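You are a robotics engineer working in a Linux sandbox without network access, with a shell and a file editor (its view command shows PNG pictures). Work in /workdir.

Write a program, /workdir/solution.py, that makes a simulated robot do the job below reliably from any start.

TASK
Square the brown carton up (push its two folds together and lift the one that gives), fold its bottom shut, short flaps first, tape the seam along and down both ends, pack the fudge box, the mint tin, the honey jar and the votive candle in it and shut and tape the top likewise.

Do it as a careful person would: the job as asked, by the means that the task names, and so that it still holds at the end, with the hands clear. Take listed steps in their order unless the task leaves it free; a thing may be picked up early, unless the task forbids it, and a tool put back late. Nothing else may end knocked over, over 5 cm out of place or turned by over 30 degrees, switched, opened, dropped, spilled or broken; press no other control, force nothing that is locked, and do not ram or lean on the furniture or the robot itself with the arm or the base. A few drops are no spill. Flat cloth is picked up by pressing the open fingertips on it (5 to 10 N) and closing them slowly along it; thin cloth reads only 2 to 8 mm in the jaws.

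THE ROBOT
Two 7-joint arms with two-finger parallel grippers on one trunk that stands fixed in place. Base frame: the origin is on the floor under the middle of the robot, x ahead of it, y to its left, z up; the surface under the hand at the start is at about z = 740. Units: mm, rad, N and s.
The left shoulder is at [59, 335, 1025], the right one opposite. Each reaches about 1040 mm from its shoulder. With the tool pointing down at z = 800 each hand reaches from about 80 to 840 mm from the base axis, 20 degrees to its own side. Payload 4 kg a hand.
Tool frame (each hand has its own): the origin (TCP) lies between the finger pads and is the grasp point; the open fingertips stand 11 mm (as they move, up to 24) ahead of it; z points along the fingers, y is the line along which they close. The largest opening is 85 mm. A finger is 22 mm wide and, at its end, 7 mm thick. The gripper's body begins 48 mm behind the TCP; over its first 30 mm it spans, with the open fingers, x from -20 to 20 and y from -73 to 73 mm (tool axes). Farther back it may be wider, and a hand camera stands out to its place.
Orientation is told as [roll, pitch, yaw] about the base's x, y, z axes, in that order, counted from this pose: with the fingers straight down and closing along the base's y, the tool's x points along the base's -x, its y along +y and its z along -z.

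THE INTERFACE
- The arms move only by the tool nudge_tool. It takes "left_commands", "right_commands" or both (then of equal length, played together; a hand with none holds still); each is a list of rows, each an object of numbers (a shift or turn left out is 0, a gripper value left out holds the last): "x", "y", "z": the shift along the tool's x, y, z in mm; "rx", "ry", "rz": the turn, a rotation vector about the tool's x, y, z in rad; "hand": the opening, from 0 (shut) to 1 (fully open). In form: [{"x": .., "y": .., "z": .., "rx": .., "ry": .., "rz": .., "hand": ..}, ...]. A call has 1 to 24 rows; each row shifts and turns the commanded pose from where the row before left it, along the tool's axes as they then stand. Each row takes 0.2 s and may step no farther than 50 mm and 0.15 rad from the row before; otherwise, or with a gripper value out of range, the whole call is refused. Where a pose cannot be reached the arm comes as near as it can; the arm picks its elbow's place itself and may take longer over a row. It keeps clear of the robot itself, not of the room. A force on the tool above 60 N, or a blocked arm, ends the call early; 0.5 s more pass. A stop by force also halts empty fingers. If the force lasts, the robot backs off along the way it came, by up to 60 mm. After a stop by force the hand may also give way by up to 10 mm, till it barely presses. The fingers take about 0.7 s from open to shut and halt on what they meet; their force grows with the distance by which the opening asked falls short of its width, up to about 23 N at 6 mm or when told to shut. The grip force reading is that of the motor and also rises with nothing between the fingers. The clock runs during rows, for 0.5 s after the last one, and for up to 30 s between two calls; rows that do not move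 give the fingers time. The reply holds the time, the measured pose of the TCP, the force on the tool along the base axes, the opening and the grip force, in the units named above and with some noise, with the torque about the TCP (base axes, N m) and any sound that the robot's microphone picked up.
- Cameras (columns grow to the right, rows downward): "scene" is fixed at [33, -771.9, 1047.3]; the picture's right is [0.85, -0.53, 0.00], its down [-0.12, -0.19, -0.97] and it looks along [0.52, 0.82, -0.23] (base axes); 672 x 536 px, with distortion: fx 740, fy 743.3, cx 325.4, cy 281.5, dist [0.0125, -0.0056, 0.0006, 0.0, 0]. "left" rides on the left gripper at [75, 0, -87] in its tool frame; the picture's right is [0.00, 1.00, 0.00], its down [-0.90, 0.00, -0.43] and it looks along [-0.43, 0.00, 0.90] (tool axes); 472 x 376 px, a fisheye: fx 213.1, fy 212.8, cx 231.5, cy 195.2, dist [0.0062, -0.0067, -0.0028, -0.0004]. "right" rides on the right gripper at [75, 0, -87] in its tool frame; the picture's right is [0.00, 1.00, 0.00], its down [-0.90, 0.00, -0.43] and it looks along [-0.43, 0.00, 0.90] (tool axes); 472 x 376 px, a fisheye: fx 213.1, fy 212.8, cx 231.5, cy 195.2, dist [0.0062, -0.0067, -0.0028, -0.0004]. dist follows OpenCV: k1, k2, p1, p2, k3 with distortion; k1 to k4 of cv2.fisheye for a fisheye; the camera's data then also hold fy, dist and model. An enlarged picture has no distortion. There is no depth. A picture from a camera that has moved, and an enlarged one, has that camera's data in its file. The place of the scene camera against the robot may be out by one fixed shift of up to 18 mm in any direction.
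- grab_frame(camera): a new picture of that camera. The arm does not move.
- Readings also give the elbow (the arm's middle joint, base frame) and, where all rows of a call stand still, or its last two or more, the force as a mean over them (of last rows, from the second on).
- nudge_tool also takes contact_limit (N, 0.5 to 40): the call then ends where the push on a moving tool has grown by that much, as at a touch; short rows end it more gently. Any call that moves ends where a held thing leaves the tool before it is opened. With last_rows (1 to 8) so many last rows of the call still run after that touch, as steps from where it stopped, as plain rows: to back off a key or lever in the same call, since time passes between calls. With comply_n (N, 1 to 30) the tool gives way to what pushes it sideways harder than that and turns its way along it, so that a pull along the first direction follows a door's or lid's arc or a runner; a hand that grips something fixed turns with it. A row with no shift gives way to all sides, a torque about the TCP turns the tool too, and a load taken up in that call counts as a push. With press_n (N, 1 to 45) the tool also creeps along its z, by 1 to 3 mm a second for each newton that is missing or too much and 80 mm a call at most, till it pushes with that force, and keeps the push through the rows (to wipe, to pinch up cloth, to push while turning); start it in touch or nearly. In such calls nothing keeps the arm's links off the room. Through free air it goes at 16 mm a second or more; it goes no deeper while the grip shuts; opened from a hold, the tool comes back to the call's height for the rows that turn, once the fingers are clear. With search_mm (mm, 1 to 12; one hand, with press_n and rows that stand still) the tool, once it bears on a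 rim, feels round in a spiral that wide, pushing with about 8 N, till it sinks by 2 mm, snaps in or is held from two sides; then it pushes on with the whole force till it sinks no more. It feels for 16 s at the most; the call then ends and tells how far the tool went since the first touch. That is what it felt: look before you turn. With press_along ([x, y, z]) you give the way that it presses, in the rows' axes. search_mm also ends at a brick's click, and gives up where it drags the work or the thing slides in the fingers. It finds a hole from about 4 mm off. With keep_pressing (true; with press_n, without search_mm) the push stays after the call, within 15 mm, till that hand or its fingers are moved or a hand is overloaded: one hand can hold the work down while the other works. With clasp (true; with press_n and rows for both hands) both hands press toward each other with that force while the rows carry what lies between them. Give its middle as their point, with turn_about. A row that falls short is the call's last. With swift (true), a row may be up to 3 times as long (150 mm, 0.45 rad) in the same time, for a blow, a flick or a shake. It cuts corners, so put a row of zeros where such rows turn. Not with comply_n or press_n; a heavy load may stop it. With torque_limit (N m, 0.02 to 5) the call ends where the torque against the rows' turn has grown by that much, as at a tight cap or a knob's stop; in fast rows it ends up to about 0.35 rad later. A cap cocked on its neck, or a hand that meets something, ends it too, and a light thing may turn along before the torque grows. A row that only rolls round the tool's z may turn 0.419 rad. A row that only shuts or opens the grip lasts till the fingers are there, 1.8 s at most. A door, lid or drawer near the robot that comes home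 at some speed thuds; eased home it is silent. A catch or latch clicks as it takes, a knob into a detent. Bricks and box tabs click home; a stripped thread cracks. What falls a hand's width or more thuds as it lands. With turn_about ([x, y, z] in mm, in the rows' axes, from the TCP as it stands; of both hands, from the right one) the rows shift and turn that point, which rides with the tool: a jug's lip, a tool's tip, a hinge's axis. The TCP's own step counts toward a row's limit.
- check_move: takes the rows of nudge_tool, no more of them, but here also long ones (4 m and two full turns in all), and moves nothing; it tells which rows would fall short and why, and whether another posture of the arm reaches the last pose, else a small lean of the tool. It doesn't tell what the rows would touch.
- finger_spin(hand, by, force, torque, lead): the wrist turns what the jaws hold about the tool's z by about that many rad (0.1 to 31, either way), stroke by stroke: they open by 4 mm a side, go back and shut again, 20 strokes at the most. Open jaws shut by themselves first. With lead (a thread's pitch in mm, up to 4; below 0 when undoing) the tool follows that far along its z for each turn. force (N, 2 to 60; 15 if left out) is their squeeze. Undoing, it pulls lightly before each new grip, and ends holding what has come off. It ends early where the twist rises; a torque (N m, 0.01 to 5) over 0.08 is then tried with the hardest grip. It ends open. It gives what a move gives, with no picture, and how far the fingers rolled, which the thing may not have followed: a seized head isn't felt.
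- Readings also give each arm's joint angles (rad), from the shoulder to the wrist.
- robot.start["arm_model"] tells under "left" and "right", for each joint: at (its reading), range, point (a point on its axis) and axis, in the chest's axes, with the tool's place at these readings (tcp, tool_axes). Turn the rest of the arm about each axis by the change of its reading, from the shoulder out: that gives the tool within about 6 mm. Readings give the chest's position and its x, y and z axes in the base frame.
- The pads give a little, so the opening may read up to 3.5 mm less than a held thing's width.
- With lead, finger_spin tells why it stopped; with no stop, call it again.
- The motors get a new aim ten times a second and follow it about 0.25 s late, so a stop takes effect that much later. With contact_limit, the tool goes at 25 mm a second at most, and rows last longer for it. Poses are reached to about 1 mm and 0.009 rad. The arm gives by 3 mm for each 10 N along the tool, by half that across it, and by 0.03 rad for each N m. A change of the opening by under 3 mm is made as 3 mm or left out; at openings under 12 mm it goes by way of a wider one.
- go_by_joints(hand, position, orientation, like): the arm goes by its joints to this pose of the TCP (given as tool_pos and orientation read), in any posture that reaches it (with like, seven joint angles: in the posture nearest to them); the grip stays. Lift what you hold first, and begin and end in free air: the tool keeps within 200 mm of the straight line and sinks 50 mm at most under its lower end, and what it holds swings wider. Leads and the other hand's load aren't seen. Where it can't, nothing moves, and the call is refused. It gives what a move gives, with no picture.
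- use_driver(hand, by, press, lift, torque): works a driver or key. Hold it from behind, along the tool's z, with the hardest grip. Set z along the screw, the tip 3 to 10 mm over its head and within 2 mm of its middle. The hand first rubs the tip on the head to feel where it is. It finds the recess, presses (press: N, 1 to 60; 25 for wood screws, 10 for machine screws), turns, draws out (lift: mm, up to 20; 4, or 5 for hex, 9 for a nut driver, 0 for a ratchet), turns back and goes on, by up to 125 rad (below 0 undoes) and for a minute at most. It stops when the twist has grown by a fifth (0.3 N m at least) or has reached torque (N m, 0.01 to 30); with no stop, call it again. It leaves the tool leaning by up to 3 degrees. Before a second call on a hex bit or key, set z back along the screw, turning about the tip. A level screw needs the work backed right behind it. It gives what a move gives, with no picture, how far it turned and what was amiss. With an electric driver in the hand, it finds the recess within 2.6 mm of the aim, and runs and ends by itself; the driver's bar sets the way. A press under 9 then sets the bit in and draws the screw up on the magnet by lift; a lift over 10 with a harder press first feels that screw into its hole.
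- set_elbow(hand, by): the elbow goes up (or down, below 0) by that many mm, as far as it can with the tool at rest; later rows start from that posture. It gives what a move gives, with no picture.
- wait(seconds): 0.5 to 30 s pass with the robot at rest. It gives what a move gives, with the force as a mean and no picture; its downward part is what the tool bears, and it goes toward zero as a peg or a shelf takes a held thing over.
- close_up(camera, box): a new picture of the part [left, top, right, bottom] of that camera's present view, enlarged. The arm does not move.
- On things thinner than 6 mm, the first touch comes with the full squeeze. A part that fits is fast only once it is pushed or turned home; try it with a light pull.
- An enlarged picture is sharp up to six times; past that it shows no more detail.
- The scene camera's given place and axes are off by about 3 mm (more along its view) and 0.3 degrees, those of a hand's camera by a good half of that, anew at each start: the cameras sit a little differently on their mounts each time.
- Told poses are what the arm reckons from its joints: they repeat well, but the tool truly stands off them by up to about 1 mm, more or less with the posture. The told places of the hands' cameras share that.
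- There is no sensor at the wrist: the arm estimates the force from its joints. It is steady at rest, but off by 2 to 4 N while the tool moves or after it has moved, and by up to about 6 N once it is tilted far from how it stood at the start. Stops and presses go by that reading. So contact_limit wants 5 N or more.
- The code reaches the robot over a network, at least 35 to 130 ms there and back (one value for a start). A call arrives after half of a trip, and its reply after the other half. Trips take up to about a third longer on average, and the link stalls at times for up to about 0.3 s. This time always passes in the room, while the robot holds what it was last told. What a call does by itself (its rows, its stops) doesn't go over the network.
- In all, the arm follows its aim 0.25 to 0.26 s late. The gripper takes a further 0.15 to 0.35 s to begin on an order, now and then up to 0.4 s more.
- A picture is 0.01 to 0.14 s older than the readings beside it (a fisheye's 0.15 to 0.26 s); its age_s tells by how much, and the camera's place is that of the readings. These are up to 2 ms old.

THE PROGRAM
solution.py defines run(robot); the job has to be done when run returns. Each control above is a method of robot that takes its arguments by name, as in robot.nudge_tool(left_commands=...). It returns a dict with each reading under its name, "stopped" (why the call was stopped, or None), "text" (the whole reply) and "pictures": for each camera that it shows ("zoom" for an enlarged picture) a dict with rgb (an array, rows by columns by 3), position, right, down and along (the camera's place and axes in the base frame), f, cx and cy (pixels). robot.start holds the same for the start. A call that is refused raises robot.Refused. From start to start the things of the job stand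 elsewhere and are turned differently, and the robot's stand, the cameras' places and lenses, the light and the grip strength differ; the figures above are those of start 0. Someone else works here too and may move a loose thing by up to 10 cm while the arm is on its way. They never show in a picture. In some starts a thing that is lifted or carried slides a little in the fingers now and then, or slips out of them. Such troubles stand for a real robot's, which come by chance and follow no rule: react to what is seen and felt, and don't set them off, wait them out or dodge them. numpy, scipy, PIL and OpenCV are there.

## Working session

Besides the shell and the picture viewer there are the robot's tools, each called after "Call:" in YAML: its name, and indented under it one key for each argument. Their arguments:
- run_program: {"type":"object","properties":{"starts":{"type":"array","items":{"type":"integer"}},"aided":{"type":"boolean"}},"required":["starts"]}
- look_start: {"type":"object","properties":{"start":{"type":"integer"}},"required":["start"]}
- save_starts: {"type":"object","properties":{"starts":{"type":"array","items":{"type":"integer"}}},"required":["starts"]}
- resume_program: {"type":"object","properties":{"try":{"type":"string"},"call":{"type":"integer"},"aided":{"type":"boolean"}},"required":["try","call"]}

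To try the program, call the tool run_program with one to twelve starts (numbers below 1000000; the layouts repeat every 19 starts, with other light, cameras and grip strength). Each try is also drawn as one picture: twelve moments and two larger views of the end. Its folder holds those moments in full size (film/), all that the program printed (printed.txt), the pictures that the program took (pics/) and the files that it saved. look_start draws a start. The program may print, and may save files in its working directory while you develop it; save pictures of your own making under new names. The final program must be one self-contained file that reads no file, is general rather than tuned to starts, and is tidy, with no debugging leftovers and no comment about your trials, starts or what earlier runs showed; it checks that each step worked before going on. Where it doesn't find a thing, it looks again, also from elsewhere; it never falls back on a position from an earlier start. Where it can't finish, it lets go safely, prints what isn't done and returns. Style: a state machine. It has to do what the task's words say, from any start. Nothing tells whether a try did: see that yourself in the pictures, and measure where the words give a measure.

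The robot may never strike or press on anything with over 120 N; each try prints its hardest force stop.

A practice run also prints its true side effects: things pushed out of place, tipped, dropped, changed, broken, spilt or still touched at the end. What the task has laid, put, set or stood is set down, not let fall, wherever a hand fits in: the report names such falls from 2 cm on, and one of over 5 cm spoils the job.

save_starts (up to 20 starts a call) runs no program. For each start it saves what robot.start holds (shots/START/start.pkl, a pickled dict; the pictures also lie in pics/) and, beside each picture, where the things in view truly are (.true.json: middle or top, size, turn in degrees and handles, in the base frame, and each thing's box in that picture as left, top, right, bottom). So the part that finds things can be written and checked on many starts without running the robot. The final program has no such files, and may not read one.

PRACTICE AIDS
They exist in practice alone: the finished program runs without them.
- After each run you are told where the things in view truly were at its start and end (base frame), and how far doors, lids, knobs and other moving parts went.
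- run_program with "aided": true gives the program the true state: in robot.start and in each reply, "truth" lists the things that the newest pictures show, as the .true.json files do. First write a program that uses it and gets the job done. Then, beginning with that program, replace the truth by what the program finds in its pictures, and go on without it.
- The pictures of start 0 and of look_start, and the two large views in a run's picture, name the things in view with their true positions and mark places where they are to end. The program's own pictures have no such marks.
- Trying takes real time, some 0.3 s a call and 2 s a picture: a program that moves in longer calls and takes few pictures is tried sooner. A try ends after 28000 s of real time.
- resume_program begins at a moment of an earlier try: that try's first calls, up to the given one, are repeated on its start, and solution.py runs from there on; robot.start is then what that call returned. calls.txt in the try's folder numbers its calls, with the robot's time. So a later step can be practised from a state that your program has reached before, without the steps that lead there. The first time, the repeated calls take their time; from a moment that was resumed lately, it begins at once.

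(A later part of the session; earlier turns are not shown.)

```bash
cd /workdir; cat src/a_base.py src/b_vision.py
```

```text
"""Square up a flat carton, tape its bottom, pack four goods into it and tape its top.

Lengths are in mm, angles in degrees and forces in N. A waypoint is (position, orientation)
or (position, orientation, opening). The job is the state machine in class Job.
"""
import math
import re
from collections import Counter, namedtuple
from contextlib import suppress
from functools import partial
from itertools import product, zip_longest

import cv2
import numpy as np
from scipy.spatial import ConvexHull
from scipy.spatial.transform import Rotation

X, Y, Z = np.eye(3)
HANDS = ("left", "right")
SIDE = {"left": 1, "right": -1}
TABLE, NEAR_EDGE = 740.0, 205.0
FULL_OPENING = 85.0
TOOL_AT_REST = np.diag([-1.0, 1.0, -1.0])
CAMERA_OUT, CAMERA_BACK = 75.0, 87.0
UPPER_ARM, FOREARM, WRIST_BACK = 420.0, 315.0, 309.0
FULL_BEND = 108.0
USUAL_POSTURE = [-0.3, 0.3, -0.4, 1.5, 0.0, 1.3, 0.0]
POSTURE_SLACK = [1.3, math.inf, 1.1, math.inf, 1.3, 1.0, math.inf]
EASY_REACH, FULL_REACH = (300.0, 660.0), (280.0, 705.0)

BOARD = 3.5
FLAP = 75.0
HALF_LENGTH, HALF_WIDTH, HALF_TUBE = 113.5, 78.5, 125.5
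FLAT_HALF_LENGTH, FLAT_THICKNESS = 185.0, 10.0
TOP = {"bottom": TABLE + 180.0, "top": TABLE + 106.0}

# Where the gun's handle is held, and how steeply the gun then hangs.
Hold = namedtuple("Hold", "point droop")
MIDDLE_HOLD, END_HOLD = Hold(np.array([-70.0, -17.0, 0.0]), 42.0), Hold(np.array([-130.0, -17.0, 0.0]), 62.0)
GUN_ROLL = np.array([35.0, 7.5, 0.0])
GUN_ROLLER = np.array([141.0, -50.0, 0.0])
GUN_HANG = (-59.0, 17.5, 60.5, 45.4)

# How the gun can rest: its turn about its length, its nose's rise and its middle's height.
GUN_RESTS = {"flat": (0, 0, 29.0), "flipped": (180, 4, 27.0),
             "on its roller": (90, 7, 46.0), "on its roll": (-90, 21, 48.0)}

# Up to the height that is shiny, a good mirrors the table. The slot is (across, along) in the
# carton. To keep clear of the walls the hand tilts across the carton and leans along it.
Good = namedtuple("Good", "name length width height shiny slot tilt lean")
GOODS = (
    Good("fudge box", 92.0, 50.0, 30.0, 0.0, (-27.0, 14.0), -17.0, 11.0),
    Good("mint tin", None, 52.0, 25.0, 15.0, (-14.0, -68.0), -10.0, 15.0),
    Good("honey jar", None, 44.0, 42.0, 0.0, (30.0, 26.0), 19.0, 7.0),
    Good("votive candle", None, 44.0, 39.0, 0.0, (30.0, -26.0), 19.0, 7.0),
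)
UNDERSIDES = {"mint tin": "bare tin"}

# How the carton is opened: its angle, how far it is rolled on the table, the squeeze, where its
# lowest fold lies, how far the backing finger reaches past its fold, and both fingers' leans.
Bend = namedtuple("Bend", "opened rolled squeeze hinge overlap back_lean lift_lean")
LIFTING = ((8, 8, 14, -35, 0, 0, 4), (12, 12, 10, -35, 0, 0, 4), (20, 20, 6, -37, 0, 0, 4))
OPENING = ((25, 12, 6, -45, 0, 0, 4), (30, 0, 5, -55, 0, 0, 4), (45, 0, 4, -65, 2, 8, 4),
           (60, 0, 4, -75, 6, 16, 6), (75, 0, 4, -75, 12, 20, 14), (90, 2, 4, -75, 20, 22, 28),
           (105, 15, 4, -75, 20, 20, 32), (120, 30, 4, -75, 20, 18, 32), (130, 40, 4, -75, 20, 15, 32),
           (135, 45, 7, -75, 20, 15, 32))
EASING = ((120, 30, 3, -75, 20, 18, 32), (105, 15, 2, -75, 20, 20, 32), (90, 3, 0, -75, 20, 22, 30),
          (75, 3, -3, -75, 20, 22, 25))

# A colour is a stretch in (log R/G, log G/B) relative to the table's, a radius about it,
# and a range of log brightness.
COLOURS = {
    "table": ((0.0, 0.0), (0.02, 0.02), 0.10, (-1.6, 1.0)),
    "card": ((0.36, 0.12), (0.54, 0.55), 0.14, (-2.0, 1.0)),
    "tape": ((0.54, 0.58), (0.64, 0.90), 0.20, (-1.6, 1.0)),
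    "handle": ((-0.28, 0.15), (-0.42, 0.24), 0.16, (-1.6, 0.3)),
    "rubber": ((0.15, -0.20), (0.20, -0.05), 0.25, (-4.0, -0.8)),
    "paper": ((0.16, -0.16), (0.22, -0.07), 0.12, (-0.4, 1.0)),
    "fudge box": ((0.45, -0.10), (1.30, -0.18), 0.18, (-2.0, 0.5)),
    "mint tin": ((-0.25, 0.27), (-1.20, 0.58), 0.22, (-1.4, 0.6)),
    "bare tin": ((0.11, -0.22), (0.20, -0.05), 0.14, (-0.5, 1.0)),
    "honey jar": ((0.36, 0.65), (0.44, 1.00), 0.20, (-1.4, 0.6)),
    "votive candle": ((0.17, -0.14), (0.23, -0.03), 0.12, (-0.1, 1.0)),
}


class Setback(Exception):
    """A step did not work."""


class OutOfReach(Setback):
    """An arm fell short of its waypoint."""


# ---------------------------------------------------------------- geometry

def vec(*values):
    return np.array(values, float)


def norm(v):
    return float(np.linalg.norm(v))


def unit(v):
    return np.asarray(v, float) / np.linalg.norm(v, axis=-1, keepdims=True)


def sin(degrees):
    return math.sin(math.radians(degrees))


def cos(degrees):
    return math.cos(math.radians(degrees))


def wrap(degrees, period=360.0):
    return (degrees + period / 2) % period - period / 2


def heading(degrees):
    return vec(cos(degrees), sin(degrees), 0)


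def bearing(v):
    return math.degrees(math.atan2(v[1], v[0]))


def turn(axis, degrees):
    return cv2.Rodrigues(unit(axis) * math.radians(degrees))[0]


def frame(z, x):
    """The tool's axes with the fingers along z and the camera towards x."""
    z = unit(z)
    x = unit(x - z * (x @ z))
    return np.column_stack([x, np.cross(z, x), z])


def plumb(axes):
    """The axes, swung by the shortest way till the fingers point down."""
    return Rotation.align_vectors([-Z], [axes[:, 2]])[0].as_matrix() @ axes


def finger_length(opening):
    """How far the fingertips stand ahead of the TCP."""
    return math.sqrt(56.8 ** 2 - (37.06 - (FULL_OPENING - opening) / 2) ** 2) - 32.04


def tip_at(point, axes, opening=0.0):
    """The waypoint that has the fingertips at the point."""
    return point - axes[:, 2] * finger_length(opening), axes, opening


def raised(waypoint, height):
    return (waypoint[0] + Z * height, *waypoint[1:])


def lack(value, wanted):
    return np.maximum(0.0, wanted - value)


class Place:
    """A spot on the table, with the axes n (at the yaw) and t (to the left of n)."""

    def __init__(self, x, y, yaw=0.0):
        self.x, self.y, self.yaw = float(x), float(y), float(yaw)
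        self.n, self.t = heading(yaw), heading(yaw + 90)
        self.foot = vec(x, y, 0)

    @property
    def values(self):
        return self.x, self.y, self.yaw

    def at(self, n, t, z):
        return self.foot + self.n * n + self.t * t + Z * z

    def world(self, points):
        return self.foot + np.asarray(points, float) @ np.array([self.n, self.t, Z])

    def local(self, points):
        return (points - self.foot) @ np.column_stack([self.n, self.t, Z])

    def towards(self, other, share):
        return Place(*(a + (b - a) * share for a, b in zip(self.values, other.values)))

    def close_to(self, other, distance, angle):
        return norm(self.foot - other.foot) <= distance and abs(wrap(self.yaw - other.yaw, 180)) <= angle


# ---------------------------------------------------------------- shapes
# A shape is a function of (x, y, yaw, ...) that gives convex parts as (points, colour).

def slab(ns, ts, zs):
    return np.array([(n, t, z) for n in ns for t in ts for z in zs], float)


def block(half_n, half_t, z0, z1):
    return slab((-half_n, half_n), (-half_t, half_t), (z0, z1))


def drum(centre, radius, z0, z1):
    return np.array([centre + heading(a) * radius + Z * z
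                     for a in range(0, 360, 10) for z in (z0, z1)])


def flat_shape(x, y, yaw):
    return [(Place(x, y, yaw).world(block(half_n, half_t, TABLE, TABLE + FLAT_THICKNESS)), "card")
            for half_n, half_t in ((HALF_TUBE, FLAT_HALF_LENGTH - 3), (HALF_TUBE - FLAP, FLAT_HALF_LENGTH))]


def tube_shape(x, y, yaw, height, skew):
    """The squared carton on its side; the place is that of its upper face."""
    points = block(HALF_TUBE, HALF_LENGTH, TABLE, TABLE + height)
    points[:, 1] += (TABLE + height - points[:, 2]) * sin(skew)
    return [(Place(x, y, yaw).world(points), "card")]


def open_shape(end):
    """The standing carton with all four upper flaps up."""
    rim = TOP[end] + FLAP - BOARD

    def shape(x, y, yaw, skew=0.0):
        points = np.vstack([block(HALF_WIDTH, HALF_LENGTH, TABLE, TOP[end] - 2 * BOARD),
                            block(HALF_WIDTH, HALF_LENGTH - 6, rim, rim),
                            block(HALF_WIDTH - 6, HALF_LENGTH, rim - BOARD, rim - BOARD)])
        points[:, 1] += points[:, 0] * sin(skew)
        return [(Place(x, y, yaw).world(points), "card")]
    return shape


def roof_shape(end):
    """The standing carton with its short flaps down and its long flaps at two angles."""
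    hinge = TOP[end] - BOARD

    def shape(x, y, yaw, far=90.0, near=90.0):
        parts = [block(HALF_WIDTH, HALF_LENGTH, TABLE, hinge - 1)]
        for side, angle in ((1, far), (-1, near)):
            parts.append(np.array([
                (side * (HALF_WIDTH - BOARD - r * sin(angle) + d * cos(angle)), t,
                 hinge + r * cos(angle) + d * sin(angle))
                for r in (0, FLAP) for d in (0, BOARD) for t in (3.5 - HALF_LENGTH, HALF_LENGTH - 3.5)]))
        return [(Place(x, y, yaw).world(part), "card") for part in parts]
    return shape


# A form of the carton: its shape, that shape's further values, and its outline from above.
Form = namedtuple("Form", "name shape extra half_sizes level")
FLAT = Form("flat", flat_shape, (), (HALF_TUBE, FLAT_HALF_LENGTH), TABLE + FLAT_THICKNESS)
TUBE = Form("squared up", tube_shape, (2 * HALF_WIDTH, 0.0), (HALF_TUBE, HALF_LENGTH), TABLE + 2 * HALF_WIDTH)


def open_form(end):
    return Form("open", open_shape(end), (0.0,), (HALF_WIDTH, HALF_LENGTH), TOP[end] + FLAP - BOARD)


def roof_form(end, angle):
    return Form("folded", roof_shape(end), (angle, angle), (HALF_WIDTH, HALF_LENGTH), TOP[end])


def good_shape(good):
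    if good.length:
        points = block(good.length / 2, good.width / 2, TABLE, TABLE + good.height)
    else:
        points = drum(0 * X, good.width / 2, TABLE + good.shiny, TABLE + good.height)
    return lambda x, y, yaw=0.0: [(Place(x, y, yaw).world(points), "not table")]


GUN_PARTS = ((drum(GUN_ROLL, 54, -24, 24), "tape"),
             (slab((-153, -22), (-27, -7), (-16, 16)), "handle"),
             (drum(GUN_ROLLER, 12, -27, 27), "rubber"))
HELD_GUN_PARTS = ((np.vstack([GUN_PARTS[0][0], drum(GUN_ROLLER, 12, -24, 24)]), "tape"), GUN_PARTS[1])
GUN_PLATE = np.array([(n, t, z) for n, t in ((-40, 21), (66, 21), (148, -47), (140, -57), (-40, -35))
                      for z in (-29, -25)], float)


def rested(points, rest):
    """Points of the gun in the frame of the place where it rests in that way."""
    roll, rise, height = GUN_RESTS[rest]
    return points @ (turn(Y, -rise) @ turn(X, roll)).T + Z * (TABLE + height)


def gun_shape(rest):
    """The resting gun. Its plate is a mirror, of no colour, and only hides other parts."""
    parts = GUN_PARTS if rest == "flat" else (*GUN_PARTS, (GUN_PLATE, None))
    return lambda x, y, yaw: [(Place(x, y, yaw).world(rested(points, rest)), colour) for points, colour in parts]


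def handle_shape(x, y, yaw):
    """The gun lying flat, with only its handle to go by: the side of its roll mirrors the table."""
    return [(points, colour if colour == "handle" else None) for points, colour in gun_shape("flat")(x, y, yaw)]


def gun_axes(droop):
    """The hanging gun's axes in the tool's frame."""
    return np.column_stack([vec(-cos(droop), 0, sin(droop)), Y, vec(-sin(droop), 0, -cos(droop))])


def held_gun_shape(position, axes):
    """The gun in a hand, as a function of its middle in the tool's frame and its droop."""
    def shape(x, y, z, droop):
        return [(position + (points @ gun_axes(droop).T + vec(x, y, z)) @ axes.T, colour)
                for points, colour in HELD_GUN_PARTS]
    return shape


def leaflet_shape(x, y, yaw):
    points = np.vstack([slab((0, 192), (-210, 210), (TABLE,)), slab((136,), (-210, 210), (TABLE + 266,))])
    return [(Place(x, y, yaw).world(points), "paper")]


def hand_balls(opening):
    """Balls (x, y, z, radius) in the tool's frame that hold the hand and its wrist."""
    half, end = opening / 2, finger_length(opening)
    balls = [(0, 0, -90, 45), (0, 0, -140, 45), (0, 0, -200, 48), (0, 0, -260, 50), (0, 0, -309, 55),
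             (78, 0, -90, 22), (-42, 0, -110, 22)]
    for s in (1, -1):
        balls += [(0, s * (half + 3), end - 11, 11), (0, s * (half + 6), end - 30, 13),
                  (0, s * (half * 0.6 + 22), -40, 18), (0, s * (41 + half * 0.3), -72, 20),
                  (60, s * 25, -165, 25)]
    return np.array(balls, float)


class Obstacles:
    """Convex parts to keep a hand clear of."""

    def __init__(self, parts):
        self.faces = [np.unique(ConvexHull(points).equations.round(4), axis=0) for points, _ in parts]

    def distance(self, points):
        return np.min([(points @ f[:, :3].T + f[:, 3]).max(axis=1) for f in self.faces], axis=0)

    def room(self, position, axes, opening=0.0):
        balls = hand_balls(opening)
        return float((self.distance(position + balls[:, :3] @ axes.T) - balls[:, 3]).min())


# ---------------------------------------------------------------- vision

def colour_ratios(rgb):
    logs = np.log(cv2.GaussianBlur(np.asarray(rgb, np.float32) + 2, (0, 0), 0.7))
    return np.dstack([logs[..., 0] - logs[..., 1], logs[..., 1] - logs[..., 2], logs[..., 1]])


class View:
    """A picture of a hand's fisheye camera, without what the hand and its load hide.

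    Its colours are taken against a reference, the table's colour in that camera.
    """

    def __init__(self, picture, reference, position, axes, opening, loaded=False):
        self.picture = picture
        self.eye = np.array(picture["position"], float)
        self.axes = np.column_stack([picture["right"], picture["down"], picture["along"]])
        self.ratios = colour_ratios(picture["rgb"])
        rows, columns = np.indices(self.ratios.shape[:2])
        seen = (np.hypot(columns - picture["cx"], rows - picture["cy"]) < 1.07 * picture["f"])
        seen = seen.astype(np.uint8)
        half, end = opening / 2, finger_length(opening)
        for s in (1, -1):
            for points in (slab((-13, 13), (s * (half - 2), s * (half + 11)), (end + 2, end - 40)),
                           np.vstack([slab((-16, 18), (s * (half - 2), s * (half + 26)), (end - 36,)),
                                      slab((-22, 22), (0, s * 80), (-70,))])):
                self.hide(seen, position + points @ axes.T)
        self.hide(seen, position + slab((-22, 22), (-45, 45), (-45, -80)) @ axes.T)
        if loaded:
            self.hide(seen, position + slab((-50, 50), (-half - 3, half + 3), (-15, 35)) @ axes.T)
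        self.layers = {"rgb": np.asarray(picture["rgb"], np.float32), "seen": seen.astype(np.float32)}
        self.reference = self.table_colour() if reference is None else reference
        self.ratios -= self.reference
        self.layers["yellow"] = self.ratios[..., 1].copy()

    def table_colour(self):
        """The colour of the table top, which is greener than most of what lies on it."""
        grid = level_grid((450, -100), 200, 550, TABLE, 10)
        colours = colour_ratios(self.sample("rgb", grid))[self.sample("seen", grid) > 0.99]
        if len(colours) < 500:
            raise Setback("the table is not in view")
        tint = np.median(colours[colours[:, 0] < np.median(colours[:, 0]), :2], axis=0)
        alike = np.linalg.norm(self.ratios[..., :2] - tint, axis=-1) < 0.1
        return np.median(self.ratios[alike & (self.layers["seen"] > 0)], axis=0)

    def hide(self, seen, points):
        cv2.fillConvexPoly(seen, cv2.convexHull(np.round(self.project(points)).astype(np.int32)), 0)

    def project(self, points):
        p, (k1, k2, k3, k4) = self.picture, self.picture["dist"][:4]
        local = (points - self.eye) @ self.axes
        radius = np.hypot(local[..., 0], local[..., 1]) + 1e-9
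        angle = np.minimum(np.arctan2(radius, local[..., 2]), 1.5)
        a2 = angle * angle
        scale = angle * (1 + a2 * (k1 + a2 * (k2 + a2 * (k3 + a2 * k4)))) / radius
        return np.stack([p["cx"] + p["f"] * local[..., 0] * scale,
                         p["cy"] + p["fy"] * local[..., 1] * scale], axis=-1)

    def pixel_size(self, points):
        return np.linalg.norm(points - self.eye, axis=1) / self.picture["f"]

    def layer(self, colour):
        """How much each pixel is of that colour, from 0 to 1."""
        if colour.startswith("not "):
            return 1 - self.layer(colour[4:])
        if colour not in self.layers:
            start, end, radius, (darkest, brightest) = COLOURS[colour]
            offset, stretch = self.ratios[..., :2] - start, np.subtract(end, start)
            share = np.clip(offset @ stretch / (stretch @ stretch), 0, 1)
            distance = np.linalg.norm(offset - share[..., None] * stretch, axis=-1)
            light = np.minimum(self.ratios[..., 2] - darkest, brightest - self.ratios[..., 2])
            like = np.minimum(0.5 + 1.5 * (1 - distance / radius), 0.5 + 2.5 * light)
            self.layers[colour] = np.clip(like, 0, 1).astype(np.float32)
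        return self.layers[colour]

    def sample(self, colour, points):
        """The layer at a two-dimensional array of points."""
        pixels = self.project(points).astype(np.float32)
        return cv2.remap(self.layer(colour), pixels[..., 0], pixels[..., 1], cv2.INTER_LINEAR)

    def share(self, colour, points):
        """How much of what is seen of the points has that colour."""
        seen = self.sample("seen", points[None])
        return float((self.sample(colour, points[None]) * seen).sum() / max(seen.sum(), 0.5 * len(points)))


def level_grid(centre, half_x, half_y, z, step):
    xs, ys = (np.arange(-(half // step), half // step + 1) * step for half in (half_x, half_y))
    return vec(centre[0], centre[1], z) + xs[:, None, None] * X + ys[None, :, None] * Y


def outline_bands(half_n, half_t, inner, gap, outer):
    """A pattern: bands inside and outside a rectangle, or a circle where half_t is None."""
    def bands(n, t):
        depth = np.hypot(n, t) - half_n if half_t is None else np.maximum(abs(n) - half_n, abs(t) - half_t)
        return (depth < 0) & (depth > -inner), (depth > gap) & (depth < gap + outer)
    return bands, math.hypot(half_n, half_t or 0) + 1.5 * (gap + outer)


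def search(views, pattern, colours, z, near, reach, yaws=(0,), step=3.0, known=None):
    """Where at height z, off the known things, the pattern's two areas best show the two colours.

    Gives the score, the place and the view.
    """
    bands, size = pattern
    grid = level_grid(near, reach + size, reach + size, z, step)
    allowed = np.abs(grid[..., :2] - near[:2]).max(axis=-1) <= reach
    if known:
        allowed[allowed] = known.distance(grid[allowed]) > 12
    window = level_grid((0, 0), size, size, 0, step)
    seen = [view.sample("seen", grid) for view in views]
    maps = [[view.sample(colour, grid) * mask for colour in colours] for view, mask in zip(views, seen)]
    best = (0.0, None, None)
    for yaw in yaws:
        kernels = [(band / band.sum()).astype(np.float32)
                   for band in bands(window @ heading(yaw), window @ heading(yaw + 90))]
        for view, mask, layers in zip(views, seen, maps):
            score = allowed.astype(np.float32)
            for kernel, layer in zip(kernels, layers):
                score *= cv2.filter2D(layer, -1, kernel) / (0.15 + 0.85 * np.maximum(
                    cv2.filter2D(mask, -1, kernel), 0.5))
            cell = np.unravel_index(score.argmax(), score.shape)
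            if score[cell] > best[0]:
                best = (float(score[cell]), Place(*grid[cell][:2], yaw), view)
    return best


def silhouette(view, parts, spacing=3.0):
    """For each part, its uncovered outline: corner pairs, shares between them and normals."""
    cones = []
    for points, _ in parts:
        rays = points - view.eye
        local = rays @ frame(rays.mean(axis=0), view.axes[:, 0])
        first = cv2.convexHull((1000 * local[:, :2] / local[:, 2:]).astype(np.float32),
                               returnPoints=False).ravel()
        second = np.roll(first, -1)
        normals = unit(np.cross(rays[first], rays[second]))
        cones.append((first, second, normals * -np.sign(normals @ rays.mean(axis=0))[:, None]))
    outlines = []
    for (points, _), (first, second, normals) in zip(parts, cones):
        lengths = np.linalg.norm(points[second] - points[first], axis=1)
        ends = np.cumsum(lengths)
        along = np.arange(spacing / 2, ends[-1], spacing)
        edge = np.searchsorted(ends, along)
        share = (1 - (ends[edge] - along) / lengths[edge])[:, None]
        beyond = points[first[edge]] * (1 - share) + points[second[edge]] * share + 4 * normals[edge]
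        bare = np.all([((beyond - view.eye) @ cone[2].T).max(axis=1) > 0 for cone in cones], axis=0)
        outlines.append((first[edge][bare], second[edge][bare], share[bare], normals[edge][bare]))
    return outlines


def edge_offsets(view, colour, points, normals, reach):
    """How far along each normal the colour ends, how clearly, and whether that is in view."""
    step = view.pixel_size(points).mean() / 2
    count, width = int(reach / step) + 3, 6
    offsets = np.arange(-count - width, count + width + 1) * step
    lines = points[:, None] + normals[:, None] * offsets[None, :, None]
    kernel = np.r_[np.ones(width), 0, -np.ones(width)][None].astype(np.float32) / width
    seen = cv2.erode(view.sample("seen", lines), np.ones((1, 2 * width + 1), np.uint8)) > 0.99
    drop = cv2.filter2D(view.sample(colour, lines), -1, kernel) * seen
    peak = (drop * (1 - 0.3 * np.abs(offsets) / offsets[-1]))[:, width:-width].argmax(axis=1) + width
    rows, window = np.arange(len(peak)), np.arange(-4, width + 1)
    blend = view.sample("rgb", lines)[rows[:, None], peak[:, None] + window]
    blend = blend - blend[:, -1:]
    inside = (blend * blend[:, :1]).sum(axis=2) / ((blend[:, :1] ** 2).sum(axis=2) + 1e-6)
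    edge = offsets[peak] + (window[0] - 0.5 + np.clip(inside, 0, 1).sum(axis=1)) * step
    return edge, drop[rows, peak], seen[:, count + width]


Fit = namedtuple("Fit", "values support doubt")
SWELL = 0.5
WIDE_REACHES = (25, 18, 12, 8, 5, 4, 3)


def fit(views, shape, values, spread, reaches=(14, 10, 6, 4, 3)):
    """Move a shape's outline onto the edges in the views; spread is how far the values may be off.

    Blur makes an outline swell or shrink all round, which is one more unknown. The support is
    the share of the visible outline that found its edge; the doubt tells for each value how
    loosely the edges fix it.
    """
    start = np.array(values, float)
    values, prior = start.copy(), np.diag(1 / np.array([*spread, SWELL]) ** 2)
    for reach in reaches:
        parts = shape(*values)
        nudged = [shape(*(values + 0.1 * row)) for row in np.eye(len(values))]
        slopes, errors, found = [np.empty((0, len(prior)))], [[]], [np.empty(0, bool)]
        for view in views:
            for k, (first, second, share, normals) in enumerate(silhouette(view, parts)):
                if not (len(first) and parts[k][1]):
                    continue
                points, *moved = (p[k][0][first] * (1 - share) + p[k][0][second] * share
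                                  for p in (parts, *nudged))
                error, height, seen = edge_offsets(view, parts[k][1], points, normals, reach)
                columns = [((m - points) * normals).sum(axis=1) / 0.1 for m in moved]
                slopes.append(np.column_stack([*columns, view.pixel_size(points)])[seen])
                errors.append(error[seen])
                found.append(height[seen] > 0.35)
        slopes, errors, found = np.vstack(slopes), np.hstack(errors), np.hstack(found)
        if found.sum() < 12:
            return Fit(values, 0.0, np.array(spread, float))
        change = np.zeros(len(prior))
        for scale in (reach, reach / 2, reach / 3):
            weight = found / (1 + ((errors - slopes @ change) / scale) ** 2) / 4
            information = slopes.T @ (slopes * weight[:, None]) + prior
            change = np.linalg.solve(information, slopes.T @ (weight * errors) + prior @ [*(start - values), 0])
        values = values + change[:-1]
    support = float(np.mean(found & (np.abs(errors - slopes @ change) < 3)))
    return Fit(values, support, np.sqrt(np.diag(np.linalg.inv(information)))[:-1])


def settle(views, shape, place, extra=(), least=0.5):
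    """The fit of a thing on the table from a rough place on, or None if it does not hold."""
    result = fit(views, shape, (*place.values, *extra), (30, 30, 15, *[20] * len(extra)))
    return result if result.support >= least and result.doubt[:2].max() < 2.5 else None


def find_carton(views, form, near, reach):
    """The fit of the carton in that form, at the place expected or within reach of it."""
    result = settle(views, form.shape, near, form.extra, least=0.7)
    if result:
        return result
    score, place, view = search(views, outline_bands(*form.half_sizes, 10, 2, 10), ("card", "not card"),
                                form.level, near.foot, reach, range(-88, 90, 4), 4.0)
    return settle([view], form.shape, place, form.extra) if score > 0.25 else None


def carton_place(result):
    return Place(*result.values[:2], wrap(result.values[2], 180))


def colours_of(good):
    return {good.name, UNDERSIDES.get(good.name, good.name)}


def find_good(views, good, near, reach, known=None):
    """The good's place. Once the other things are known, it is also looked for upside down."""
    half = good.width / 2
    sizes, yaws = ((good.length / 2, half), range(-90, 90, 10)) if good.length else ((half, None), (0,))
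    finds = [search(views, outline_bands(*sizes, 60, 5, 12), (colour, "table"), TABLE + good.height,
                    near.foot, reach, yaws, known=known) for colour in (colours_of(good) if known else [good.name])]
    score, place, view = max(finds, key=lambda find: find[0])
    result = score > 0.25 and settle([view], good_shape(good), place, least=0.4)
    return Place(*result.values) if result else None


def gun_likeness(view, place, rest):
    """How well the colours on top of the handle and of the roll agree with a gun that rests so."""
    roll = np.vstack([drum(GUN_ROLL, 45, -24, 24), drum(GUN_ROLL, 54, -12, 12)])
    roll = place.world(rested(roll[(roll[:, 1] > 24) | (roll[:, 2] > 0)], rest))
    roll = roll[roll[:, 2] > roll[:, 2].max() - 22]
    handle = place.world(rested(slab(range(-145, -50, 5), (-21, -13), (-4, 4)), rest))
    return view.share("handle", handle) * (1 - view.share("handle", roll)) * min(1, 5 * view.share("tape", roll))


def place_by_handle(views, near):
    """The exact place of the gun that lies flat near that place, or None."""
    result = fit(views, handle_shape, near.values, (30, 30, 15), WIDE_REACHES)
    return Place(*result.values) if result.support > 0.6 else None


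def find_gun(views, near, reach):
    """The gun's place and the way it rests, both None if its handle is not found."""
    score, handle, view = search(views, outline_bands(55, 9, 9, 12, 12), ("handle", "not handle"),
                                 TABLE + 38, near.foot, reach, range(-90, 90, 6), 4.0)
    best, found = 0.2, (None, None)
    if score < 0.4:
        return found
    for rest, yaw in product(GUN_RESTS, (handle.yaw, handle.yaw + 180)):
        middle = Place(handle.x, handle.y, yaw).world(-rested(vec(-92, -17, 0), rest))
        result = fit([view], gun_shape(rest), (*middle[:2], yaw), (30, 30, 15), WIDE_REACHES)
        place = Place(*result.values[:2], wrap(result.values[2]))
        score = result.support * gun_likeness(view, place, rest)
        if score > best:
            best, found = score, (place, rest)
    return (place_by_handle([view], found[0]) or found[0], "flat") if found[1] == "flat" else found


def find_leaflet(views, near, reach):
    """The middle of the leaflet's white lower edge."""
    def bands(n, t):
        return ((n > 0) & (n < 10) & (abs(t) < 205),
                (n > -16) & (n < -4) & (abs(t) < 205) | (n > 0) & (n < 25) & (abs(abs(t) - 245) < 20))
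    score, place, _ = search(views, (bands, 280), ("paper", "not paper"), TABLE, near.foot, reach,
                             range(-30, 31, 2), 4.0)
    return place if score > 0.3 else None


def slot_side(views, flat):
    """1 if the slot between the upper flaps is nearer to the left fold, else -1."""
    def darkness(side):
        points = flat.world(slab(np.r_[-115:-60:4, 60:115:4], side * np.arange(28, 44), (TABLE + FLAT_THICKNESS,)))
        return sum(view.share("not card", points) for view in views)
    return 1 if darkness(1) >= darkness(-1) else -1


def colour_inside(view, good, carton):
    """The greatest share of the good's colour in a patch of its size over the carton's floor."""
    grid = carton.world(slab(range(-60, 61, 2), range(-96, 97, 2), (TABLE + BOARD + good.height,)))
    grid = grid.reshape(61, -1, 3)
    return max(cv2.blur(view.sample(colour, grid) * view.sample("seen", grid), (15, 15)).max()
               for colour in colours_of(good))


def lies_inside(view, good, carton):
    return colour_inside(view, good, carton) > 0.25


def taped_share(view, carton, alongs, heights):
    """At how many of these places the seam's middle is yellower than the card to both sides."""
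    def yellow(ns):
        points = carton.world(slab(ns, alongs, heights)).reshape(len(ns), -1, 3)
        return view.sample("yellow", points).mean(axis=0)
    card = np.minimum(yellow((-50, -45, -40)), yellow((40, 45, 50)))
    return float(np.mean(np.minimum(yellow((-12, -8, -4)), yellow((4, 8, 12))) > card + 0.17))
```

```bash
cd /workdir; cat src/c_motion.py
```

```text
# ---------------------------------------------------------------- motion

class Arm:
    """What one arm can reach."""

    def __init__(self, start, hand):
        model, chest = start["arm_model"][hand], np.array(start["chest axes"], float)
        self.shoulder = model["point"][1] @ chest + start["chest position"]
        self.roll_sense = np.sign(np.dot(model["axis"][6], model["tool_axes"][2]))
        self.middle_roll = 12.0 * SIDE[hand]

    def roll(self, position, orientation):
        """How far the wrist is rolled in a pose with the fingers down and the elbow up."""
        roll = bearing(self.wrist(position, orientation)) - bearing(orientation[:, 0])
        return self.middle_roll + wrap(roll - self.middle_roll)

    def wrist(self, position, orientation, *_):
        """Where the wrist is in that pose, from the shoulder."""
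        return position - orientation[:, 2] * WRIST_BACK - self.shoulder

    def bend(self, position, orientation, *_):
        """How far the wrist is bent in that pose, with the elbow up."""
        wrist = self.wrist(position, orientation)
        up, _, outward = frame(wrist, Z).T
        along = min(1.0, (wrist @ wrist + FOREARM ** 2 - UPPER_ARM ** 2) / (2 * FOREARM * norm(wrist)))
        forearm = outward * along - up * math.sqrt(max(0.0, 1 - along ** 2))
        return math.degrees(math.acos(np.clip(forearm @ orientation[:, 2], -1, 1)))

    def strain(self, waypoints):
        """By how much the wrist comes too near to the shoulder or too far from it, or bends too far."""
        distances = [norm(self.wrist(*waypoint)) for waypoint in waypoints]
        return (lack(min(distances), FULL_REACH[0]) + lack(FULL_REACH[1], max(distances))
                + 3 * lack(FULL_BEND, max(self.bend(*waypoint) for waypoint in waypoints)))

    def eased(self, waypoint):
        """The waypoint, shifted level as far as it takes to be within easy reach."""
        wrist = self.wrist(*waypoint)
        level = np.clip(norm(wrist[:2]), *np.sqrt(lack(wrist[2] ** 2, np.square(EASY_REACH))))
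        return (waypoint[0] + (level / norm(wrist[:2]) - 1) * wrist * (1, 1, 0), *waypoint[1:])


class Leg:
    """The way between two waypoints: a straight line, a swing of the fingers and a twist about them."""

    def __init__(self, start, end):
        self.start, self.end = start, end
        axis = np.cross(start[1][:, 2], end[1][:, 2])
        self.axis = axis if norm(axis) > 1e-9 else X
        self.swing = math.degrees(math.atan2(norm(axis), start[1][:, 2] @ end[1][:, 2]))
        self.twist = bearing((turn(self.axis, self.swing) @ start[1]).T @ end[1][:, 0])
        self.length = norm(end[0] - start[0])

    @property
    def angle(self):
        return math.hypot(self.swing, self.twist)

    def pose(self, share):
        return (self.start[0] + (self.end[0] - self.start[0]) * share,
                turn(self.axis, self.swing * share) @ self.start[1] @ turn(Z, self.twist * share), *self.end[2:])


class Hands:
    """Both arms, moved through waypoints in the base frame."""

    def __init__(self, robot):
        self.robot, self.reading = robot, robot.start
        self.arms = {hand: Arm(robot.start, hand) for hand in HANDS}
        self.aim = {hand: self.pose(hand) for hand in HANDS}
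        self.zero = {hand: np.zeros(3) for hand in HANDS}
        self.load = dict.fromkeys(HANDS)
        self.table = {}
        self.sounds = []

    def pose(self, hand):
        orientation = Rotation.from_euler("xyz", self.reading[hand + "_orientation"]).as_matrix()
        return np.array(self.reading[hand + "_tool_pos"], float), orientation @ TOOL_AT_REST

    def opening(self, hand):
        return float(np.clip(self.reading[hand + "_width"], 0, FULL_OPENING))

    def force(self, hand):
        """The force on the tool since the last true_up."""
        return np.array(self.reading[hand + "_ft_force"], float) - self.zero[hand]

    def true_up(self, *hands):
        """In free air: take the measured pose for the aim and the measured force for none."""
        for hand in hands or HANDS:
            position, orientation = self.pose(hand)
            askew = Rotation.from_matrix(orientation.T @ self.aim[hand][1]).magnitude() > 0.015
            self.aim[hand] = position, orientation if askew else self.aim[hand][1]
            self.zero[hand] = np.array(self.reading[hand + "_ft_force"], float)

    def wait(self, seconds):
        self.take(self.robot.wait(seconds=seconds))

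    def take(self, reading):
        self.reading = reading
        self.sounds += re.findall(r"heard: ([^\n]*)", reading["text"])

    def heard(self, sound):
        return any(sound in line for line in self.sounds)

    def view(self, hand, picture):
        view = View(picture, self.table.get(hand), *self.pose(hand), self.opening(hand), bool(self.load[hand]))
        self.table[hand] = view.reference
        return view

    def look(self, *hands):
        self.wait(0.5)
        return [self.view(hand, self.robot.grab_frame(camera=hand)["pictures"][hand]) for hand in hands]

    def grip(self, hand, opening):
        self.go(**{hand: [(*self.aim[hand], opening)]})
        self.wait(0.5)

    def joints(self, hand):
        return np.array(self.reading[hand + "_joint angles"], float)

    def astray(self, hand):
        """Whether an arm with its fingers down is far from its usual posture."""
        return np.any(np.abs(self.joints(hand) - USUAL_POSTURE) > POSTURE_SLACK)

    def go_by_joints(self, hand, position, orientation):
        """Bring the hand to a pose in free air, with the arm in its usual posture."""
        angles = Rotation.from_matrix(orientation @ TOOL_AT_REST).as_euler("xyz")
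        self.take(self.robot.go_by_joints(hand=hand, position=position.tolist(), orientation=angles.tolist(),
                                          like=USUAL_POSTURE))
        self.true_up(hand)

    def elbow_to(self, hand, height=math.inf):
        """Swing an elbow towards that height, or to the top; one order takes it only part of the way."""
        for _ in range(3):
            before = self.reading[hand + "_elbow"][2]
            if abs(height - before) < 12:
                return
            with suppress(self.robot.Refused):
                self.take(self.robot.set_elbow(hand=hand, by=float(np.clip(height - before, -150, 150))))
            if abs(self.reading[hand + "_elbow"][2] - before) < 12:
                return

    def eased(self, hand, waypoint):
        return self.arms[hand].eased(waypoint)

    def strain(self, pairs):
        return sum(self.arms[hand].strain(way) for hand, way in zip(HANDS, zip(*pairs)))

    def shifted(self, hand, shift, *opening):
        return (self.aim[hand][0] + shift, self.aim[hand][1], *opening)

    def both(self, pairs, **options):
        """Go through pairs of (left, right) waypoints."""
        return self.go([pair[0] for pair in pairs], [pair[1] for pair in pairs], **options)

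    def reach(self, pair):
        """Go to a pair of waypoints in stages, and lift an elbow that swings out till its wrist straightens."""
        legs = [self.legs(hand, [waypoint])[0] for hand, waypoint in zip(HANDS, pair)]
        for share in (1 / 3, 2 / 3, 1):
            self.both([[leg.pose(share) for leg in legs]])
            for hand in HANDS:
                if abs(self.joints(hand)[5]) < 1:
                    self.elbow_to(hand)

    def go(self, left=(), right=(), step=48.0, spin=8.3, touch=None):
        """Go through the waypoints, the hands reaching their k-th ones together.

        No row is longer than step or turns by more than spin. With touch, a push of that
        many N ends the move, and the result is False.
        """
        legs = {hand: self.legs(hand, way) for hand, way in zip(HANDS, (left, right)) if len(way)}
        poses = {hand: [] for hand in legs}
        for together in zip_longest(*legs.values()):
            count = max(max(1, math.ceil(max(leg.length / step, leg.angle / spin) - 1e-6))
                        for leg in together if leg)
            for hand, leg in zip(legs, together):
                poses[hand] += [leg.pose((k + 1) / count) if leg else poses[hand][-1] for k in range(count)]
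        return self.play(poses, touch)

    def legs(self, hand, way):
        """The legs between the waypoints: the long way round where the wrist's stop is between."""
        arm, legs = self.arms[hand], []
        roll = arm.roll_sense * math.degrees(self.joints(hand)[6])
        for start, end in zip([self.aim[hand], *way], way):
            leg = Leg(start, end)
            roll += leg.twist
            if end[1][2, 2] < -0.8:
                wanted = arm.roll(*end[:2])
                turns = round((wanted - roll) / 360)
                if leg.angle > 40:
                    leg.twist, roll = leg.twist + 360 * turns, wanted
                else:
                    roll = wanted - 360 * turns
            legs.append(leg)
        return legs

    def rows(self, hand, poses):
        """The rows that lead from the hand's aim through the poses."""
        rows = []
        for position, orientation, *opening in poses:
            here, axes = self.aim[hand]
            change = [*axes.T @ (position - here), *Rotation.from_matrix(axes.T @ orientation).as_rotvec()]
            rows.append(dict(zip(("x", "y", "z", "rx", "ry", "rz"), map(float, change))))
            if opening:
                rows[-1]["hand"] = min(1.0, opening[0] / FULL_OPENING)
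            self.aim[hand] = position, orientation
        return rows

    def play(self, poses, touch):
        """Send the poses, 24 to a call; a row that falls a little short does not end the move."""
        for first in range(0, max(map(len, poses.values()), default=0), 24):
            commands = {hand + "_commands": self.rows(hand, way[first:first + 24]) for hand, way in poses.items()}
            self.take(self.robot.nudge_tool(**commands, **({"contact_limit": touch} if touch else {})))
            stop = self.reading["stopped"] or ""
            short = re.search(r".*out of reach.*short by (\S+) mm and (\S+) rad.*", self.reading["text"])
            if not (stop or short):
                continue
            aims = self.aim
            self.aim = {hand: self.pose(hand) if stop or hand in poses else aims[hand] for hand in HANDS}
            if touch and "as much as was asked" in stop:
                return False
            if stop and "left the tool" not in stop:
                raise Setback(stop)
            if not stop and (float(short[1]) > 8 or float(short[2]) > 0.05):
                raise OutOfReach(short[0])
            self.wait(0.5)
            self.check_loads()
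            played = first + int(re.search(r"row (\d+)", stop or short[0])[1]) - bool(stop)
            return self.go(**{hand: poses[hand][played:] if hand in poses else [aims[hand]] for hand in HANDS},
                           touch=touch)
        self.check_loads()
        return True

    def check_loads(self):
        for hand, load in self.load.items():
            if load and self.opening(hand) < 8:
                self.load[hand] = None
                raise Setback(f"the {load} slipped out of the {hand} hand")


def above(point, distance, yaw=0.0, opening=FULL_OPENING):
    """The waypoint that has a hand's camera that far over the point."""
    return (point + Z * (distance - CAMERA_BACK) - heading(yaw) * CAMERA_OUT,
            frame(-Z, heading(yaw)), opening)


def clasp(point, along, gap, camera, slant):
    """Both shut hands at the carton's end walls, their fingers slanted about the camera's side."""
    outward, pair = np.cross(camera, along), []
    for side in (1, -1):
        axes = frame(-side * along * cos(slant) - outward * sin(slant), camera)
        upper_edge = 7 * (outward * cos(slant) - side * along * sin(slant))
        pair.append(tip_at(point + side * along * (HALF_LENGTH + gap) + 7 * outward - upper_edge, axes))
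    return pair
```

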